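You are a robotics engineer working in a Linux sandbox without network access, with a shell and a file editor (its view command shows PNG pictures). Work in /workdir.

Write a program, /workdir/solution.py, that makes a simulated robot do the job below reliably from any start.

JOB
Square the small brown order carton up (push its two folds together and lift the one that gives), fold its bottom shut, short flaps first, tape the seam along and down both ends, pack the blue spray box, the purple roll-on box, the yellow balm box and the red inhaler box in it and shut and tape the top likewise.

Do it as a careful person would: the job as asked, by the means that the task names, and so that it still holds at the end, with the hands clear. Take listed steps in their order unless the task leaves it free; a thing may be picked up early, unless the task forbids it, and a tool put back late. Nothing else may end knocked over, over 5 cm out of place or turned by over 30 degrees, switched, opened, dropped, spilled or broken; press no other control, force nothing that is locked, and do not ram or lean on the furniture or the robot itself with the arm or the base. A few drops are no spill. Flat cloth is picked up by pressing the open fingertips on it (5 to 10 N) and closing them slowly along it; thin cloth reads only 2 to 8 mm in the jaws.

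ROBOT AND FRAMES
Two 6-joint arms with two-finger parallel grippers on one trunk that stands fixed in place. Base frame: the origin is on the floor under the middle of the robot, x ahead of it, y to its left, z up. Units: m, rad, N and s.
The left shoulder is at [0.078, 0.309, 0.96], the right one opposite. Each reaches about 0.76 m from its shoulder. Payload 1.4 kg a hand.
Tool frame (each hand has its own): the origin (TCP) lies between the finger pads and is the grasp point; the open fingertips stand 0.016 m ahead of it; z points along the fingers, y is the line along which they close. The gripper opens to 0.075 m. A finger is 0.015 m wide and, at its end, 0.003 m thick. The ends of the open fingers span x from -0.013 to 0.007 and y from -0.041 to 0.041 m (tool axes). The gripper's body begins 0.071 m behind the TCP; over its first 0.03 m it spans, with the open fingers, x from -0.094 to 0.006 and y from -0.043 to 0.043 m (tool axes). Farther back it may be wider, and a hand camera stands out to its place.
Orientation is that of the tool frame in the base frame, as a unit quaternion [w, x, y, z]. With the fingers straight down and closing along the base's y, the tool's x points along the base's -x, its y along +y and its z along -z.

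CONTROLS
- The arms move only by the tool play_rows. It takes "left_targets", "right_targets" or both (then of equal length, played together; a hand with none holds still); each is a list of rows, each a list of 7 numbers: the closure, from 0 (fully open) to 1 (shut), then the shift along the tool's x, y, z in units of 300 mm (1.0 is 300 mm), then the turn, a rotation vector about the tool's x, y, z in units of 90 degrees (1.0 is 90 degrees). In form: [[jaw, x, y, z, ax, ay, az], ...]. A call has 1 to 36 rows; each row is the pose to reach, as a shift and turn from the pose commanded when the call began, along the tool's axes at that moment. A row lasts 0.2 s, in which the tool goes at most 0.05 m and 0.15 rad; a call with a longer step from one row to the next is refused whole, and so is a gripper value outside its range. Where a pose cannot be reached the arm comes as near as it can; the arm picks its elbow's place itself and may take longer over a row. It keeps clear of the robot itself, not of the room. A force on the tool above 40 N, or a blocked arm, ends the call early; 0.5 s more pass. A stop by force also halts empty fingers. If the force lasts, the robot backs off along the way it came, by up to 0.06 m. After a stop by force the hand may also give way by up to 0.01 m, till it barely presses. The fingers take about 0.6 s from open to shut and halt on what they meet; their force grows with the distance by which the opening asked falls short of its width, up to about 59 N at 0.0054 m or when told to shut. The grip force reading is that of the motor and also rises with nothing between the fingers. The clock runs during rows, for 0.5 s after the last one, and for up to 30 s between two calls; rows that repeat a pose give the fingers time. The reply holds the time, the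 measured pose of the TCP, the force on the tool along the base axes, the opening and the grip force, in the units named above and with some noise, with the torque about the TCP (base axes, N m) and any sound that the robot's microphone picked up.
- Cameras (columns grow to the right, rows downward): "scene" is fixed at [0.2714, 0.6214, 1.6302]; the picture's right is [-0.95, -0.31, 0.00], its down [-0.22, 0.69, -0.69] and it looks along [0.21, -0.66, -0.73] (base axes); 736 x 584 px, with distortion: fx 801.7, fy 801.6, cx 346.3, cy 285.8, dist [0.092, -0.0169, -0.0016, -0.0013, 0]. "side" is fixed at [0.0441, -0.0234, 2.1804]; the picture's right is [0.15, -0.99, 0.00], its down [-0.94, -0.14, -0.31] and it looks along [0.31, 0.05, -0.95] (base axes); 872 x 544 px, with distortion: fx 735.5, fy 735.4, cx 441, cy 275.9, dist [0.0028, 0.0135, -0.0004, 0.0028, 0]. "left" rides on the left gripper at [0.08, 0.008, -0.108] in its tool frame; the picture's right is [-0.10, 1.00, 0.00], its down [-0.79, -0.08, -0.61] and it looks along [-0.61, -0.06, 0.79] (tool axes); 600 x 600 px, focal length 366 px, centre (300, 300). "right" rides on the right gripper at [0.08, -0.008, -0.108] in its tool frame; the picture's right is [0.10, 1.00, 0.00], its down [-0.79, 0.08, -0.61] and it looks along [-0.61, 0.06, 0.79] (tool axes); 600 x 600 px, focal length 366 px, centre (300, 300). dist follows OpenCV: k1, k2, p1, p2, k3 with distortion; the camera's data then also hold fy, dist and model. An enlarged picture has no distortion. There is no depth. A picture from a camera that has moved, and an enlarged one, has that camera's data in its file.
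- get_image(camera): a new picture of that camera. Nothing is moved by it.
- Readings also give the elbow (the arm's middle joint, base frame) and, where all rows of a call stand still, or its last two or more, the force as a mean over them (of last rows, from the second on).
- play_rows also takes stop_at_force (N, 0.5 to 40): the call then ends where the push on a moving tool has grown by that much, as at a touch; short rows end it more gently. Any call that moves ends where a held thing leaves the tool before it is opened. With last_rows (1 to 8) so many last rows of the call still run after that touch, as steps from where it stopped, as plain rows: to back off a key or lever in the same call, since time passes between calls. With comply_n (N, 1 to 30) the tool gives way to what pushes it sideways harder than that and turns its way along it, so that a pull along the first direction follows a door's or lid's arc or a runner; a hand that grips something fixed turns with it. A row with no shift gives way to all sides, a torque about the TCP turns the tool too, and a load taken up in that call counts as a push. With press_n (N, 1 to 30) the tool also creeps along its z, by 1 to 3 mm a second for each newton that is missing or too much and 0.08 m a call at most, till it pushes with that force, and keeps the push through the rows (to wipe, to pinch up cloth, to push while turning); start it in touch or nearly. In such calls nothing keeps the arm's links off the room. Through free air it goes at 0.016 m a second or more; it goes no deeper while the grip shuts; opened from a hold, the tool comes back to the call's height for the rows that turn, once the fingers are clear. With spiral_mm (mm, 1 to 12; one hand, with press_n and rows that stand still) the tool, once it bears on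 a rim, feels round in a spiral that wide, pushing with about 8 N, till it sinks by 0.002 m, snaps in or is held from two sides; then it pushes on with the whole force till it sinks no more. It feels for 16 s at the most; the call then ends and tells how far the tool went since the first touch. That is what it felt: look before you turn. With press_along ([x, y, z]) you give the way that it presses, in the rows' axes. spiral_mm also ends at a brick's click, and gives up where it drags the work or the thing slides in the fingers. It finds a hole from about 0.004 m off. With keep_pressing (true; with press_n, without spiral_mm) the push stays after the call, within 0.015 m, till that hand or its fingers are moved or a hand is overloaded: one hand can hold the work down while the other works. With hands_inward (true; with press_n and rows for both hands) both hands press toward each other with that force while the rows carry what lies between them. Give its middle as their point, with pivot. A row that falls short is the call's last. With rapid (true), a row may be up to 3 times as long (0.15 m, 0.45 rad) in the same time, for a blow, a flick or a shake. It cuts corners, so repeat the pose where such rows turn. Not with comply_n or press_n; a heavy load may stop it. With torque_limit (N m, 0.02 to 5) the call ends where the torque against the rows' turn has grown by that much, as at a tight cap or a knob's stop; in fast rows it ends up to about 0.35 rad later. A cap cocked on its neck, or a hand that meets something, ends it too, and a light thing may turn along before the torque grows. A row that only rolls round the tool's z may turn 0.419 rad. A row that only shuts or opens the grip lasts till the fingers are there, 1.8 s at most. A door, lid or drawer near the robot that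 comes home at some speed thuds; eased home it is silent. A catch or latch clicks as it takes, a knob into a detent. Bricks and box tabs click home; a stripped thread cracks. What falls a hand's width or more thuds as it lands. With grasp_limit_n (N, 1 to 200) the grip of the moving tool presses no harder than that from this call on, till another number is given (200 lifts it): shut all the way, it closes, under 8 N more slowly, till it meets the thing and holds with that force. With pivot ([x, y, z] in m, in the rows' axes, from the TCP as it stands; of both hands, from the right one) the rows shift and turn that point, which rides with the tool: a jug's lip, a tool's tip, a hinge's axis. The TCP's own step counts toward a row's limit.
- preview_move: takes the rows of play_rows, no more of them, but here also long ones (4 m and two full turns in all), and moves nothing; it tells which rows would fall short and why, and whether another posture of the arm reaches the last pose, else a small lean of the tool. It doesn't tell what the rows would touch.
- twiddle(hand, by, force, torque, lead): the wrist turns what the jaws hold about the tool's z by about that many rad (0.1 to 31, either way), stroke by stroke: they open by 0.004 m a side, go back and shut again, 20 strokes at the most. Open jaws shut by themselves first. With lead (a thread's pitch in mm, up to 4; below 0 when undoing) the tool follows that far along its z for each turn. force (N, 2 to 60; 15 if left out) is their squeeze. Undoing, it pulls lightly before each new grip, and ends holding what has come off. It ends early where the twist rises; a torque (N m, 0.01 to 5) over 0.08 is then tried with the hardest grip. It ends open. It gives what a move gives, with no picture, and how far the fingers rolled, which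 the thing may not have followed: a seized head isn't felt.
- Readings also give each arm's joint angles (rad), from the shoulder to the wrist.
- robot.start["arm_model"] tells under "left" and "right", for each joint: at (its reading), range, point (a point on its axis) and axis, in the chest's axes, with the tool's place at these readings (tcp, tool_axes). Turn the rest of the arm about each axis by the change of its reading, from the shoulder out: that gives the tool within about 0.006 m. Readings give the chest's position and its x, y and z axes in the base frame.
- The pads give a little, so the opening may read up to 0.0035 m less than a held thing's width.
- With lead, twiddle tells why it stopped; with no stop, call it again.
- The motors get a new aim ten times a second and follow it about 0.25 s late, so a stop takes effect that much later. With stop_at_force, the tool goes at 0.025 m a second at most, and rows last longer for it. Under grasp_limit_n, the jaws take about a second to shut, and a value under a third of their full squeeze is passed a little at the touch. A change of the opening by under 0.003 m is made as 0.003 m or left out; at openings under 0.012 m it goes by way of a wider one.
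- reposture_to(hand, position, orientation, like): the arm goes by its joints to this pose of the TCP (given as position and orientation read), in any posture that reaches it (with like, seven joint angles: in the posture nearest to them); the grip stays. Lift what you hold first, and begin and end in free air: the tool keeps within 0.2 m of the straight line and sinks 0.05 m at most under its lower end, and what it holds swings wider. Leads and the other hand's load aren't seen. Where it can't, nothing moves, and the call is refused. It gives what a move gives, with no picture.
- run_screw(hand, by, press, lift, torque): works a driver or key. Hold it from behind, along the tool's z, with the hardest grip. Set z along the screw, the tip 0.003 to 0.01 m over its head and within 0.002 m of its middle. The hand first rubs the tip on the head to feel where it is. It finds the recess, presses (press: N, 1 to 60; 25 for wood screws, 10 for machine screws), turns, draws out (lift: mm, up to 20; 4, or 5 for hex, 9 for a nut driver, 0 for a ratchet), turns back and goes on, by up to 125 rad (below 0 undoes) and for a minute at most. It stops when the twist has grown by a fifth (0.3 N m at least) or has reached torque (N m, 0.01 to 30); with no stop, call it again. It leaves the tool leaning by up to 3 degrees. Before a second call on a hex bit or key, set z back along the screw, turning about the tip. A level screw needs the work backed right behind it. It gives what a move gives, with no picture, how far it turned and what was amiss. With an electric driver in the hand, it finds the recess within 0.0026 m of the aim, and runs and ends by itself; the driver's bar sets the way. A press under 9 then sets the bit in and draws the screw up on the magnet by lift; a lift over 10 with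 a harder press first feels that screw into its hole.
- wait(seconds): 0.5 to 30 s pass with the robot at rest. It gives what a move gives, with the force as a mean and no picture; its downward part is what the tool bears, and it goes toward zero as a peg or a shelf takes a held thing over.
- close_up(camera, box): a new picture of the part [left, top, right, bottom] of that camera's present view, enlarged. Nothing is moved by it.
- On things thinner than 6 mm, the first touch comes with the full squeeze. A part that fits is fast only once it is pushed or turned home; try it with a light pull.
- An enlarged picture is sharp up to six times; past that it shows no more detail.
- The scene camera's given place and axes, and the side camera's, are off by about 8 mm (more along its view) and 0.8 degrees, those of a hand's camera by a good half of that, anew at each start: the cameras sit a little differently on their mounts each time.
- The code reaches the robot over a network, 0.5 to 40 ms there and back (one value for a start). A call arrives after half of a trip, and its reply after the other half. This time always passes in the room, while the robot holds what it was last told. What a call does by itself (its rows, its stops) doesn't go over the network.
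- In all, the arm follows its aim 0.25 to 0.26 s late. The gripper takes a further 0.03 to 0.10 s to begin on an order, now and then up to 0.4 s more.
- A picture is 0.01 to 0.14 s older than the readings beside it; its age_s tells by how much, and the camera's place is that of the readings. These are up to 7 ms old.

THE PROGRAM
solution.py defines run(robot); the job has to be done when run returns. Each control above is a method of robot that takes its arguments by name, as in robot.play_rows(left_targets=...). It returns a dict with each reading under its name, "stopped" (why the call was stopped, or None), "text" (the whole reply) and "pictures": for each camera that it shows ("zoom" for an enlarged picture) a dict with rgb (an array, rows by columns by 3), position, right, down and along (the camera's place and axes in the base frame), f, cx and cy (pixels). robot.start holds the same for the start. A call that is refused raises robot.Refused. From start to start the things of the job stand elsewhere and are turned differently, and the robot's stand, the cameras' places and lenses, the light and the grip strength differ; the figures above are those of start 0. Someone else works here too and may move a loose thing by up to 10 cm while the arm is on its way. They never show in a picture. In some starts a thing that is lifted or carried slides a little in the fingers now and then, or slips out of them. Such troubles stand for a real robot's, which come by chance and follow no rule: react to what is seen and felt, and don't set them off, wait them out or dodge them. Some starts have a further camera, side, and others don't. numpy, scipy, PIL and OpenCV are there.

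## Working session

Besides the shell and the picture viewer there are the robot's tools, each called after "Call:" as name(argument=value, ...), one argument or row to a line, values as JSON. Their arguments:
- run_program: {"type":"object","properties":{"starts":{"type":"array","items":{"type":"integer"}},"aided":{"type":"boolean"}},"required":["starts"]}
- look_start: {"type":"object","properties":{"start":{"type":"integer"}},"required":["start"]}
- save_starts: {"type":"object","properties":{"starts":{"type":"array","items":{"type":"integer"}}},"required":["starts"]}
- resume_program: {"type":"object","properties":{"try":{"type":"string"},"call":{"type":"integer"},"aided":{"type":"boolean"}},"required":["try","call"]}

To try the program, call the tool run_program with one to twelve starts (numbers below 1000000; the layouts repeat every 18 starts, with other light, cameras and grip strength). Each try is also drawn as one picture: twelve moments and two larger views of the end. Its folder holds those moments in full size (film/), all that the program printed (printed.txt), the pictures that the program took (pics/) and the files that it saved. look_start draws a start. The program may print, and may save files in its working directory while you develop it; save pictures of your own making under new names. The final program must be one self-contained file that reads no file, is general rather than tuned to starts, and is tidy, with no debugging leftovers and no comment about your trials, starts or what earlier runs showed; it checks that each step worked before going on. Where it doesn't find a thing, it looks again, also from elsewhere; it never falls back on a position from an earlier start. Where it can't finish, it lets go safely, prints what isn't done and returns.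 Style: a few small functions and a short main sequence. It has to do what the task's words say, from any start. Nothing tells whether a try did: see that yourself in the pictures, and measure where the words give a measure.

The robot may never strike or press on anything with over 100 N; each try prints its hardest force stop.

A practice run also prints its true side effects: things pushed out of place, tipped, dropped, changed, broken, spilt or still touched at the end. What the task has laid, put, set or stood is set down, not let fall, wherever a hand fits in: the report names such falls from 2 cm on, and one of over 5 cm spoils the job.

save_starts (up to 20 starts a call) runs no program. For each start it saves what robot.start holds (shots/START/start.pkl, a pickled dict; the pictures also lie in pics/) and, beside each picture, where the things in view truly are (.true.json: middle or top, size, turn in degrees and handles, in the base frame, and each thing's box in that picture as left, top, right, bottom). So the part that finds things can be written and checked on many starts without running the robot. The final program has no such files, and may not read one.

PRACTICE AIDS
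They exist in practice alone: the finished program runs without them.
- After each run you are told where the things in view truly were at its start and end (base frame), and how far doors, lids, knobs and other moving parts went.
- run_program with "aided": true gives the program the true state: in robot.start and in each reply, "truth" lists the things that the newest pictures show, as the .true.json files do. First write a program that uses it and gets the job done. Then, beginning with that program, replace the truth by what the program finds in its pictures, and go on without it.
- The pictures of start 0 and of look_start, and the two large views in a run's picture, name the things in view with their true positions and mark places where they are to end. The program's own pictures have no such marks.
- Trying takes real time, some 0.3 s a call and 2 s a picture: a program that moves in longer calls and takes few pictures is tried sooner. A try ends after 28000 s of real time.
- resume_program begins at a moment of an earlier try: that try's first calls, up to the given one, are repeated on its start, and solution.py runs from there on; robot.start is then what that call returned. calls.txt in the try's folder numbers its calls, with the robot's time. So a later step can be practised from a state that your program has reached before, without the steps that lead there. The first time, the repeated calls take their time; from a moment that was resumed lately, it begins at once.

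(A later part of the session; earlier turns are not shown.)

```bash
cd /workdir && cat src/p3*.py src/p4*.py
```

```text
# ---------------------------------------------------------------------------- seeing

# hue, half width of hue, least and most saturation, least brightness
COLOURS = {'brown': (32, 11, 0.24, 0.68, 0.12), 'orange': (31, 10, 0.53, 2, 0.2),
           'green': (140, 45, 0.13, 0.5, 0.1), 'white': (0, 200, -1, 0.17, 0.55),
           'blue': (217, 18, 0.3, 2, 0.15), 'purple': (272, 22, 0.25, 2, 0.12),
           'yellow': (53, 9, 0.42, 2, 0.2), 'red': (3, 13, 0.42, 2, 0.15), 'dark': (0, 200, -1, 0.2, -1)}


def ramp(value, low, high):
    return np.clip((value - low) / (high - low), 0, 1)


class View:
    """A picture, the true place of its camera and the balls of the arms that hide things in it."""

    def __init__(self, picture, camera=None, tint=1):
        axes = np.column_stack([picture['right'], picture['down'], picture['along']])
        self.place = self.stated = pose(picture['position'], Rotation.from_matrix(axes).as_matrix())
        self.focus = np.array([picture['f'], picture.get('fy', picture['f'])])
        self.centre = np.array([picture['cx'], picture['cy']]) - 0.5
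        self.distortion = picture.get('dist', np.zeros(5))
        self.rgb = cv2.GaussianBlur((picture['rgb'] / tint).astype(np.float32), (0, 0), 0.7)
        self.camera, self.masks = camera, {}

    def project(self, points, place=None):
        """Pixels of points; those that the camera cannot see land far outside the picture."""
        local = at(inverse(self.place if place is None else place), points)
        x, y = np.moveaxis(local[..., :2] / np.maximum(local[..., 2:], 1e-3), -1, 0)
        r = x * x + y * y
        k1, k2, p1, p2, k3 = self.distortion
        gain = np.where(r < 1.5, 1 + r * (k1 + r * (k2 + r * k3)), 10)
        return np.stack([x * gain + 2 * p1 * x * y + p2 * (r + 2 * x * x),
                         y * gain + 2 * p2 * x * y + p1 * (r + 2 * y * y)], -1) * self.focus + self.centre

    def shows(self, points, border=5):
        pixels, (rows, columns) = self.project(points), self.rgb.shape[:2]
        last_row = 0.72 * rows if self.camera in CAMERAS[:2] else rows
        inside = ((pixels > border) & (pixels < np.array([columns, last_row]) - border)).all(-1)
        local = at(inverse(self.place), points)
        distance = np.linalg.norm(local, axis=-1, keepdims=True)
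        centres, radii = self.blockers[:, :3], self.blockers[:, 3]
        along = local / distance @ centres.T
        hidden = ((centres ** 2).sum(1) - along ** 2 < radii ** 2) & (along > 0.05) & (along < distance)
        return inside & (local[..., 2] > 0.03) & ~hidden.any(-1)

    def mask(self, *colours):
        """How much each pixel has one of the colours, from 0 to 1."""
        if colours not in self.masks:
            hue, saturation, value = cv2.split(cv2.cvtColor(self.rgb / 255, cv2.COLOR_RGB2HSV))
            self.masks[colours] = np.max([
                ramp(np.abs(wrap(hue - middle)), width + 2, width - 2) * ramp(value, dim - 0.03, dim + 0.03)
                * ramp(saturation, low - 0.03, low + 0.03) * ramp(saturation, high + 0.03, high - 0.03)
                * (value < 0.3 if name == 'dark' else 1)
                for name in colours for middle, width, low, high, dim in [COLOURS[name]]], 0).astype(np.float32)
        return self.masks[colours]

    def sample(self, image, pixels):
        grid = pixels.reshape(len(pixels), -1, 2).astype(np.float32)
        found = cv2.remap(image, grid[..., 0], grid[..., 1], cv2.INTER_LINEAR, borderMode=cv2.BORDER_REPLICATE)
        return found.reshape(pixels.shape[:-1] + image.shape[2:])

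    def share(self, points, *colours):
        """The mean of a mask over those points that are in view, and how many they are."""
        points = points[self.shows(points)]
        return (self.sample(self.mask(*colours), self.project(points)).mean() if len(points) else 0), len(points)


def edge_points(halves, spacing):
    """Points along the edges of blocks: the block, the place in it and the edge's axis."""
    found = []
    for k, half in enumerate(halves):
        for axis, signs in itertools.product(range(3), itertools.product((-1, 1), repeat=2)):
            count = int(2 * half[axis] / spacing)
            if count > 1:
                points = np.tile(np.insert(signs, axis, 0) * half, (count, 1))
                points[:, axis] = np.linspace(-1, 1, count) * (half[axis] - spacing * 0.7)
                found.append(np.c_[np.full(count, k), points, np.full(count, axis)])
    found = np.concatenate(found)
    return found[:, 0].astype(int), found[:, 1:4], found[:, 4].astype(int)


def on_blocks(shape, block, local):
    return shape[0][block, :3, 3] + np.einsum('nij,nj->ni', shape[0][block, :3, :3], local)


def first_hit(shape, origin, rays):
    """Where each ray first meets the shape, in lengths of the ray; infinite where it misses."""
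    start = within(shape, origin)
    along = within(shape, origin + rays) - start + 1e-12
    a, b = (-shape[1] - start) / along, (shape[1] - start) / along
    near, far = np.minimum(a, b).max(-1), np.maximum(a, b).min(-1)
    return np.where((near < far) & (far > 0), near, np.inf).min(-1)


def outline(shape, view, place, others=None, spacing=0.006):
    """Points on a shape's silhouette: block, place in it, pixel and outward normal in the picture."""
    block, local, axis = edge_points(shape[1], spacing)
    points, eye = on_blocks(shape, block, local), place[:3, 3]
    keep = view.shows(at(view.place @ inverse(place), points))
    block, local, axis, points = block[keep], local[keep], axis[keep], points[keep]
    rays = points - eye
    normals = np.cross(shape[0][block, :3, axis], rays)
    normals /= np.linalg.norm(normals, axis=1, keepdims=True) + 1e-12
    normals *= np.sign(((points - shape[0][block, :3, 3]) * normals).sum(1, keepdims=True))
    pixel = np.linalg.norm(rays, axis=1, keepdims=True) / view.focus[0]
    keep = np.isinf(first_hit(shape, eye, rays + 0.0002 * normals))
    keep &= np.isinf(first_hit(shape, eye, rays + 3 * pixel * normals))
    if others is not None:
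        keep &= first_hit(others, eye, rays) > 1
    outward = normals[keep] @ place[:3, :2]
    outward /= np.linalg.norm(outward, axis=1, keepdims=True) + 1e-12
    return block[keep], local[keep], view.project(points[keep], place), outward


def seek_edges(view, pixels, outward, reach, colours, close):
    """How far out from each pixel the colours end, to a fraction of a pixel; NaN where they do not.

    If the pixels are close to the edge already, the place where the table begins counts too.
    """
    if not len(pixels):
        return np.zeros(0)
    span = np.arange(-reach - 4, reach + 4.1, 0.5)
    grid = pixels[:, None] + span[:, None] * outward[:, None]
    inner, rows = np.arange(8, len(span) - 8), np.arange(len(pixels))
    sums = np.cumsum([view.sample(view.mask(*colours), grid), -0.9 * close * view.sample(view.mask('green'), grid)], -1)
    drop = ((2 * sums[..., inner] - sums[..., inner - 7] - sums[..., inner + 7]) / 7).max(0)
    best = (drop * (1 - 0.4 * np.abs(span[inner]) / reach)).argmax(1)
    window = view.sample(view.rgb, grid[rows[:, None], inner[best][:, None] + np.arange(-7, 8)])
    inside, outside = window[:, :3].mean(1), window[:, -3:].mean(1)
    contrast = inside - outside - 0.8 * (inside - outside).mean(1, keepdims=True)
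    blend = np.einsum('nkc,nc->nk', window - outside[:, None], contrast)
    blend /= ((inside - outside) * contrast).sum(1, keepdims=True) + 1e-6
    gripper = (outside.max(1) < 75) & (np.ptp(outside, axis=1) < 0.17 * outside.max(1) + 3)
    offset = span[inner[best]] - 3.75 + np.clip(blend, -0.1, 1.1).sum(1) / 2
    return np.where((drop[rows, best] > 0.5) & ~gripper, offset, np.nan)


class Fit:
    """Fits a model, which gives a shape for its parameters, to silhouettes in views.

    The parameters stay within about spread of guess. The calibration may change too, within its
    doubt and toward pull, and each view by its own noise. Afterwards quality is the share of the
    silhouette that lies on an edge, and support the number of such points.
    """

    def __init__(self, bot, model, guess, spread, views, colours, reach=0.02, others=None, pull=0):
        self.bot, self.model, self.views, self.guess = bot, model, views, np.array(guess, float)
        self.spread, self.shared = np.array(spread), slice(len(guess), len(guess) + len(bot.errors))
        prior = np.zeros(self.shared.stop + 6 * len(views))
        x, prior[self.shared], self.links = prior.copy(), pull, []
        for k, view in enumerate(views):
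            view.place = bot.eye(view, bot.errors)
            own = view.noise @ np.eye(6, 6 * len(views), 6 * k)
            self.links.append(block_diag(np.diag(self.spread), np.c_[view.rates @ bot.root, own]))
        for width in [reach * 0.6 ** k for k in range(12) if reach * 0.6 ** k > 0.003] + [0.002, 0.002]:
            self.match(x, width, colours, others)
            for _ in range(3):
                normal, slope = self.equations(x)
                x = x - np.linalg.solve(normal + np.eye(len(x)), slope + x - prior)
        self.x, self.places = self.unpack(x)
        self.shift, self.covariance = x[self.shared], np.linalg.inv(normal + np.eye(len(x)))
        apart = np.delete(np.delete(normal + np.eye(len(x)), self.shared, 0), self.shared, 1)
        self.doubt = np.sqrt(np.diag(np.linalg.inv(apart)))[:len(guess)] * self.spread
        self.support = sum(self.hits)
        self.quality = self.support / max(sum(self.totals), 1)

    def teach(self):
        self.bot.learn(self.shift, self.covariance[self.shared, self.shared])

    def unpack(self, x):
        return (self.guess + self.spread * x[:len(self.guess)],
                [nudged(view.place, link[-6:] @ x) for view, link in zip(self.views, self.links)])

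    def match(self, x, width, colours, others):
        parameters, places = self.unpack(x)
        shape, self.edges, self.totals = self.model(parameters), [], []
        for view, place in zip(self.views, places):
            block, local, pixels, outward = outline(shape, view, place, others)
            distance = np.linalg.norm(place[:3, 3] - shape[0][:, :3, 3].mean(0))
            reach = int(np.clip(width * view.focus[0] / distance, 3, 70))
            offset = seek_edges(view, pixels, outward, reach, colours, width < 0.005)
            ok = ~np.isnan(offset)
            self.edges.append((block[ok], local[ok], (pixels + offset[:, None] * outward)[ok], outward[ok] * 2 / reach))
            self.totals.append(len(ok))

    def misses(self, k, shape, place):
        block, local, pixels, outward = self.edges[k]
        return ((self.views[k].project(on_blocks(shape, block, local), place) - pixels) * outward).sum(1)

    def equations(self, x):
        parameters, places = self.unpack(x)
        shape, normal, slope, self.hits = self.model(parameters), 0, 0, []
        shapes = [self.model(parameters + step) for step in 1e-5 * np.eye(len(parameters))]
        for k, (place, link) in enumerate(zip(places, self.links)):
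            misses = self.misses(k, shape, place)
            changed = [self.misses(k, other, place) for other in shapes]
            changed += [self.misses(k, shape, nudged(place, step)) for step in 1e-5 * np.eye(6)]
            J = (changed - misses) / 1e-5
            weighted = J / (1 + 4 * misses ** 2)
            normal, slope = normal + link.T @ (weighted @ J.T) @ link, slope + link.T @ (weighted @ misses)
            self.hits.append(int((np.abs(misses) < 1).sum()))
        return normal, slope


class Map:
    """A grid over the workplace, on which views are laid together."""

    CELL = 0.005

    def __init__(self, middle=(0.42, -0.1), radius=(0.52, 0.85)):
        x, y = (np.arange(m - r, m + r, self.CELL) for m, r in zip(middle, radius))
        self.points = np.stack(np.meshgrid(x, y, [0.0], indexing='ij'), -1)[:, :, 0]

    def colour(self, views, colours, heights):
        """The mean of a mask over all views and heights that see each cell; 0 where none does."""
        total = seen = 0
        for view, height in itertools.product(views, heights):
            points = self.points + (TABLE + height) * Z
            shown = view.shows(points[::2, ::2]).repeat(2, 0).repeat(2, 1)[:len(points), :points.shape[1]]
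            total = total + shown * view.sample(view.mask(*colours), view.project(points))
            seen = seen + shown
        return total / (seen + 0.3)

    def cover(self, values, size, heading):
        """The mean of values over a rectangle, for each place of its middle."""
        count = int(np.hypot(*size[:2]) / 2 / self.CELL) + 1
        cells = (np.indices((2 * count + 1,) * 2).transpose(1, 2, 0) - count) * self.CELL
        beyond = np.abs(cells @ turn(Z, heading)[:2, :2]) - np.array(size[:2]) / 2
        kernel = ramp(beyond.max(-1), self.CELL / 2, -self.CELL / 2)
        return cv2.filter2D(values.astype(np.float32), -1, kernel / kernel.sum(), borderType=cv2.BORDER_CONSTANT)

    def search(self, values, size, headings=range(-90, 90, 6)):
        """The rectangle that covers the highest values: their mean and its x, y and heading."""
        scores = np.array([self.cover(values, size, heading) for heading in headings])
        k, i, j = np.unravel_index(scores.argmax(), scores.shape)
        return scores[k, i, j], np.r_[self.points[i, j, :2], headings[k]]


def locate(views, colours, size, grid=None, headings=range(-90, 90, 6)):
    """Roughly where a block of this colour and size stands on the table."""
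    grid = grid or Map()
    heights = size[2] * (np.array([0.2, 0.5, 0.9]) if size[2] > 0.02 else np.ones(1))
    values = grid.colour(views, colours, heights) - grid.colour(views, ('green',), heights)
    return grid.search(values, size, headings)


# ---------------------------------------------------------------------------- the things

LONG, WIDE, CARD, FLAP, SLOT = 0.2, 0.15, 0.0035, 0.076, 0.003
LONG_WALL, SHORT_WALL = 0.106, 0.098
FLAT_CARTON = (LONG + WIDE, LONG_WALL + 2 * FLAP, 0.009)
CARD_COLOUR = np.array([1.23, 1.03, 0.74])
BOX = np.array([0.128, 0.035, 0.082])
BOXES = ('blue', 'purple', 'yellow', 'red')
LEAFLET, LEAFLET_LEAN = (0.193, 0.42, 0.267), 30
ROLL, ROLLER = np.array([0.037, 0.0085, 0]), np.array([0.1415, -0.0505, 0])
HANDLE = np.array([-0.0885, -0.017, -0.002])
GUN_LEVEL = 0.029
FINGERTIPS = np.array([[0.0067, -0.039, 0.0127], [0.0067, 0.039, 0.0127]])


def on_table(spot, height=0):
    """The pose for x, y and heading."""
    return pose([spot[0], spot[1], TABLE + height], turn(Z, spot[2]))


def spot_of(T):
    return np.r_[T[:2, 3], heading_of(T[:3, 0])]


def carton_shape(T, fold=90, upper=(0, 0, 0, 0), lower=(0, 0, 0, 0)):
    """Walls and flaps round T's z axis, in the order -y, +x, +y, -x; the long walls lie along x."""
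    sides, parts = (LONG * X, WIDE * way(fold)), []
    for k, sign in enumerate((1, 1, -1, -1)):
        width, height = (WIDE, SHORT_WALL) if k % 2 else (LONG, LONG_WALL)
        along = sign * sides[k % 2] / width
< truncated lines 278-282 >
...(angle)
            parts.append((pose(middle + (end * Z * height + free * FLAP) / 2, np.column_stack([along, free, face])),
                          (width - 2 * SLOT, FLAP, CARD)))
    return moved(blocks(*parts), T)


def lying_pose(spot, fold):
    """The carton on its front wall, with its bottom flaps to the right of the heading."""
    return on_table(spot, CARD + WIDE * way(fold)[1] / 2) @ pose(0, turn(X, 90))


def lying_carton(spot, fold=2):
    return carton_shape(lying_pose(spot, fold), fold)


def box_size(flat):
    return BOX[[0, 2, 1]] if flat else BOX


def box_shape(spot, flat):
    return block_on_table(spot, box_size(flat))


def leaflet_shape(spot):
    depth, width, height = LEAFLET
    slope = turn(Y, LEAFLET_LEAN - 90)
    length = height / slope[2, 0]
    return blocks((on_table(spot) @ pose(-depth / 2 * X, slope) @ pose(length / 2 * X), (length, width, 0.002)))


def block_on_table(spot, size):
    return blocks((on_table(spot, size[2] / 2), size))


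def gun_shape(T):
    """The tape roll and the handle."""
    roll = [(pose(ROLL, turn(Z, angle)), (0.1075, 0.0142, 0.05)) for angle in range(0, 180, 15)]
    return moved(blocks(*roll, (pose(HANDLE), (0.13, 0.021, 0.033))), T)


def gun_bulk(T):
    return moved(blocks((pose(ROLL), (0.11, 0.11, 0.058)), (pose(HANDLE), (0.13, 0.025, 0.036)),
                        (pose([0.12, -0.035, 0]), (0.07, 0.06, 0.058))), T)


# ---------------------------------------------------------------------------- getting bearings

def rest_pose(arm):
    return pose([0.18, -0.55 * arm.side, 1.05], facing(-65 * arm.side, 72))


def rest(*arms):
    for arm in arms:
        arm.travel(rest_pose(arm))


def viewpoints(arm, target, distances=(0.25, 0.4), slopes=(35, 85), margin=0.04):
    """Free postures from which the hand's camera sees target above the fingers."""
    random, count = np.random.default_rng(int(arm.bot.readings['t'])), 8000
    angles = random.uniform([0, 90 + slopes[0], 0], [360, 90 + slopes[1], 360], (count, 3))
    cameras = np.tile(np.eye(4), (count, 1, 1))
    cameras[:, :3, :3] = Rotation.from_euler('ZYZ', angles, degrees=True).as_matrix()
    cameras[:, :3, 3] = target - cameras[:, :3, 2] * random.uniform(*distances, (count, 1))
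    off_centre = hinge(0, random.uniform(-0.35, -0.15, count), 0) @ hinge(1, random.uniform(-0.2, 0.2, count), 0)
    q, room = arm.solve(cameras @ off_centre @ inverse(arm.mount))
    q = q[room > 0.1][:400]
    return q[arm.clearance(q) > margin] if len(q) else q


def many_viewpoints(arm, target, count):
    """Varied postures to see target from, as near and steep as the arm's reach allows."""
    for farthest, flattest in ((0.42, 35), (0.52, 28), (0.62, 22)):
        postures = viewpoints(arm, target, (0.27, farthest), (flattest, 85))
        if len(postures) > 100:
            break
    check(len(postures) > count, 'the %s arm has no place to look from' % arm.name)
    return varied(postures, arm.aim, count)


def look_at(arm, target, unlike=None, **limits):
    """Takes a picture of target from the nearest good posture, on another side than unlike."""
    postures = viewpoints(arm, target, **limits)
    check(len(postures), 'the %s arm has no place to look from' % arm.name)
    cost = np.linalg.norm((postures - arm.aim) * [2, 2, 2, 1, 1, 0.7], axis=1)
    if unlike is not None:
        eyes = (arm.tool(postures) @ arm.mount)[:, :3, 3]
        cost -= 15 * np.linalg.norm(eyes - unlike.place[:3, 3], axis=1).clip(0, 0.2)
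    arm.travel(arm.tool(postures[cost.argmin()]))
    return arm.bot.look(arm)


def varied(postures, start, count):
    """Some postures that differ much from each other, in an order that is quick to go through."""
    chosen, tour = [postures[np.abs(postures - start).max(1).argmin()]], [start]
    while len(chosen) < count:
        nearest = np.linalg.norm((postures[:, None] - chosen) * [2, 1.5, 1.5, 1, 1, 0.7], axis=2).min(1)
        chosen.append(postures[nearest.argmax()])
    while chosen:
        tour.append(chosen.pop(np.abs(np.array(chosen) - tour[-1]).max(1).argmin()))
    return tour[1:]


def balance_colours(bot, view, spot):
    """Learns a camera's colour cast from the card."""
    patch = np.random.default_rng(0).uniform(-0.1, 0.1, (200, 3)) * [1, 1, 0]
    points = at(on_table(spot, 0.009), patch)
    if view.shows(points).sum() > 20:
        tint = np.median(view.sample(view.rgb, view.project(points[view.shows(points)])), axis=0) / CARD_COLOUR
        bot.tints[view.camera] = np.clip(bot.tints.get(view.camera, 1) * tint / tint.mean(), 0.85, 1.15)


def fingertip_pixels(arm, views):
    """Where the open fingers end in a hand's pictures: they are what stays dark in all of them."""
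    brightest, pixels = np.max([view.rgb.max(-1) for view in views], 0), []
    for column, row in views[0].project(FINGERTIPS, arm.lens).round().astype(int) - 50:
        window = brightest[row:row + 100, column:column + 100]
        light = np.median(window[:20])
        dark = cv2.morphologyEx(ramp(window, 0.7 * light, 0.55 * light), cv2.MORPH_OPEN, np.ones((3, 3)))
        widths = dark.sum(1)
        top = np.argmax(widths > 3)
        check(top > 0, 'the fingertips are not clearly seen')
        pixels.append((column + np.average(np.arange(100), weights=dark[top:top + 4].sum(0)),
                       row + top - (widths[top] - 3) / (widths[top] - widths[top - 1])))
    return np.array(pixels)


def fingertip_equations(bot, arm, views):
    """What the fingertips in a hand's pictures tell of the errors, linearised."""
    def pixels(errors):
        return views[0].project(FINGERTIPS, arm.fixtures(errors[18 * bot.arms.index(arm):][:18])[1]).ravel() / 1.5

    rates = np.column_stack([pixels(bot.errors + step) - pixels(bot.errors) for step in 1e-5 * np.eye(48)]) / 1e-5
    return rates, fingertip_pixels(arm, views).ravel() / 1.5 - pixels(bot.errors) + rates @ bot.errors


def find_flat_carton(bot, views):
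    score, spot = locate(views, ('brown',), FLAT_CARTON)
    check(score > 0.4, 'the flat carton is not in sight')
    spot[2] = wrap(spot[2] + 90, 180) - 90
    return Fit(bot, lying_carton, spot, [0.02, 0.02, 5], views, ('brown',), 0.03).x


def put_flat_carton(bot, spot):
    bot.places['carton'], bot.obstacles['carton'] = spot, block_on_table(spot, FLAT_CARTON)


def sight(bot, view, shape, reach):
    """Whether a view shows the shape well; the calibration learns from it if so."""
    fit = Fit(bot, lambda _: shape, [], [], [view], ('brown',), reach)
    if fit.quality > 0.5 and fit.support > 60:
        fit.teach()
        return True


def settle_calibration(bot, spot, views, equations):
    """Weighs all views of the carton and the fingertips together; gives the carton's spot."""
    rates, seen = (np.concatenate(part) for part in zip(*equations))
    covariance = np.linalg.inv(rates.T @ rates + np.diag(ERROR_SPREAD ** -2))
    bot.root = np.linalg.cholesky(covariance)
    pull = np.linalg.solve(bot.root, covariance @ rates.T @ seen - bot.errors)
    fit = Fit(bot, lying_carton, spot, [0.03, 0.03, 5], views, ('brown',), 0.008, pull=pull)
    check(np.mean(np.array(fit.hits) < 0.4 * np.array(fit.totals)) < 0.2, 'the views of the carton do not agree')
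    fit.teach()
    return fit.x


def calibrate(bot):
    """Looks at the flat carton from many postures to learn the errors of arms and cameras."""
    bot.obstacles = {'unknown': blocks((pose([0.5, 0, TABLE]), (1, 2, 0.2)), (pose([0.8, 0, 1]), (0.45, 2, 0.6)))}
    bot.errors, bot.root = 0 * bot.errors, np.diag(ERROR_SPREAD)
    bot.learn(0 * bot.errors, np.eye(len(bot.errors)))
    rest(*bot.arms)
    spot = find_flat_carton(bot, bot.look_fixed())
    middle, shape, equations = np.r_[spot[:2], TABLE], lying_carton(spot), []
    views = [view for view in bot.look_fixed(middle, 0.25) if sight(bot, view, shape, 0.035)]
    for arm in bot.arms:
        own = []
        for q in many_viewpoints(arm, middle, 8):
            arm.travel(arm.tool(q), OPEN)
            view = bot.look(arm)
            own += [view] if sight(bot, view, shape, 0.025 if len(own) > 1 else 0.07) else []
        check(len(own) > 4, 'the %s camera saw too little of the carton' % arm.name)
        equations.append(fingertip_equations(bot, arm, own))
        views += own
        rest(arm)
    put_flat_carton(bot, settle_calibration(bot, spot, views, equations))
    for view in {view.camera: view for view in views}.values():
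        balance_colours(bot, view, bot.places['carton'])


def find_table(bot, views):
    """The table's frame has its origin in the middle of the front edge and x pointing inward."""
    grid = Map()
    green = cv2.morphologyEx(np.uint8(grid.colour(views, ('green',), [0]) > 0.45), cv2.MORPH_OPEN, np.ones((5, 5)))
    _, labels, stats, _ = cv2.connectedComponentsWithStats(green)
    cells = grid.points[(stats[labels, cv2.CC_STAT_AREA] > 400) & (green > 0)][:, :2]
    check(len(cells) > 2000, 'the table is not in sight')
    middle, size, angle = cv2.minAreaRect(np.float32(cells * 1000))
    heading, size = wrap(angle + 90 * (size[0] > size[1]), 180), np.sort(size) / 1000 + grid.CELL
    centre = on_table([middle[0] / 1000, middle[1] / 1000, heading])
    bot.table, bot.table_size = centre @ pose(-size[0] / 2 * X), size
    bot.obstacles['table'] = blocks((centre @ pose(-0.1 * Z), (size[0] + 0.01, 2.5, 0.2)))
    inside = (np.abs(at(inverse(centre), grid.points)[..., :2]) < size / 2).all(-1)
    card = grid.colour(views, ('white',), [0]) - 3 * grid.colour(views, ('green',), [0])
    _, spot = grid.search(card * inside, LEAFLET, [heading])
    bot.places['leaflet'] = Fit(bot, leaflet_shape, spot, [0.02, 0.02, 3], views, ('white',), 0.03).x
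    bot.obstacles['leaflet'] = joined([leaflet_shape(bot.places['leaflet']),
                                       block_on_table(bot.places['leaflet'], LEAFLET[:2] + (0.02,))])
    bot.obstacles['wall'] = blocks((bot.table @ pose((size[0] + 0.1) * X), (0.2, 2.5, 2)))


def others_than(bot, *names):
    return joined([shape for name, shape in bot.obstacles.items() if name not in names + ('table', 'wall', 'unknown')])


def find_gun(bot, views, near=None):
    grid = Map() if near is None else Map(near[:2], (0.3, 0.3))
    roll = grid.cover(grid.colour(views, ('orange', 'red'), [0.01, 0.03, 0.05]), (0.09, 0.09), 0)
    roll = np.minimum(roll, 3 * grid.cover(grid.colour(views, ('orange',), [0.01, 0.03, 0.05]), (0.09, 0.09), 0))
    check(roll.max() > 0.35, 'the tape gun is not in sight')
    middle = grid.points.reshape(-1, 3)[roll.argmax()]
    spots = [np.r_[(middle - turn(Z, heading) @ ROLL)[:2], heading] for heading in range(-180, 180, 4)]
    handle = HANDLE + np.linspace(-0.06, 0.06, 13)[:, None] * X
    spot = max(spots, key=lambda s: sum(np.prod(view.share(at(on_table(s, GUN_LEVEL), handle), 'red')) for view in views))
    fit = Fit(bot, lambda s: gun_shape(on_table(s, GUN_LEVEL)), spot, [0.02, 0.02, 10], views, ('orange', 'red'), 0.015)
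    check(fit.support > 30, 'the tape gun is not clearly seen')
    bot.places['gun'], bot.obstacles['gun'] = fit.x, gun_bulk(on_table(fit.x, GUN_LEVEL))
    return fit


def box_candidates(bot, colour, views):
    """Rough spots where the views show a box of this colour on the table, standing or flat."""
    grid = Map()
    x, y, _ = np.moveaxis(at(inverse(bot.table), grid.points), -1, 0)
    allowed = (x > -0.04) & (x < bot.table_size[0]) & (np.abs(y) < bot.table_size[1] / 2 + 0.04)
    allowed &= gap_to_shape(np.insert(grid.points + (TABLE + GUN_LEVEL) * Z, 3, 0, -1)[:, :, None], bot.obstacles['gun']) > 0.01
    for flat in (False, True):
        size = box_size(flat)
        heights = size[2] * np.array([0.2, 0.5, 0.9])
        values = (grid.colour(views, (colour,), heights) - grid.colour(views, ('green',), heights)) * allowed
        score, spot = grid.search(values, size)
        if score > 0.15:
            yield spot, flat


def fit_box(bot, colour, spot, flat, views, reach):
    return Fit(bot, lambda s: box_shape(s, flat), spot, [reach, reach, 800 * reach], views, (colour, 'white'), reach,
               others_than(bot, colour))


def accept_box(bot, colour, fit, flat, least):
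    if fit.quality > least and fit.support > 40 and (fit.doubt < [0.003, 0.003, 2]).all():
        put_box(bot, colour, fit.x, flat)
        if fit.quality > 0.6:
            fit.teach()
        return True


def find_box(bot, colour, views):
    """Whether the views show the box clearly anywhere on the table."""
    fits = [(fit_box(bot, colour, spot, flat, views, 0.018), flat) for spot, flat in box_candidates(bot, colour, views)]
    return fits and accept_box(bot, colour, *max(fits, key=lambda found: found[0].quality), 0.45)


def put_box(bot, colour, spot, flat):
    bot.places[colour], bot.flat[colour], bot.obstacles[colour] = spot, flat, box_shape(spot, flat)


def look_round(bot, target, slopes):
    """Two close views of target by the nearer arm, which keeps above all boxes, and the fixed views."""
    arm, known = min(bot.arms, key=lambda a: np.linalg.norm(a.shoulder - target)), dict(bot.obstacles)
    bot.obstacles.setdefault('unknown', blocks((bot.table, (2, 2, 0.18))))
    try:
        views = [look_at(arm, target, distances=(0.25, 0.45), slopes=slopes)]
        views.append(look_at(arm, target, views[0], distances=(0.25, 0.45), slopes=slopes))
        rest(*bot.arms)
    finally:
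        bot.obstacles = known
    return views + bot.look_fixed()


def search_box(bot, colour, views):
    """Finds a box in the views, or else in new ones."""
    for slopes in ((45, 85), (30, 60), (65, 88), None):
        if find_box(bot, colour, views):
            return
        check(slopes, 'the %s box is not to be found' % colour)
        spots = [spot for spot, _ in box_candidates(bot, colour, views)] + [bot.places.get(colour, [0.45, 0.1])]
        views = look_round(bot, np.r_[spots[0][:2], TABLE + 0.03], slopes)


def track_box(bot, colour, *arms):
    """Looks at a box where it should be, and farther afield if it is not there."""
    spot, flat = bot.places[colour], bot.flat[colour]
    views = [bot.look(arm) for arm in arms] + bot.look_fixed(on_table(spot, 0.03)[:3, 3])
    if not accept_box(bot, colour, fit_box(bot, colour, spot, flat, views, 0.012), flat, 0.55):
        search_box(bot, colour, views)


def survey(bot):
    """Finds the table, the leaflet, the tape gun and the boxes."""
    carton, views = on_table(bot.places['carton']), bot.look_fixed()
    for arm in bot.arms:
        target = np.r_[0.9 * bot.places['carton'][0], carton[1, 3] - 0.33 * arm.side, TABLE]
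        for q in varied(viewpoints(arm, target, (0.33, 0.45), (45, 85)), arm.aim, 3 - arm.side):
            arm.travel(arm.tool(q))
            views.append(bot.look(arm))
        rest(arm)
    find_table(bot, views)
    find_gun(bot, views)
    for colour in [colour for colour in BOXES if not find_box(bot, colour, views)]:
        search_box(bot, colour, views)
    del bot.obstacles['unknown']
```

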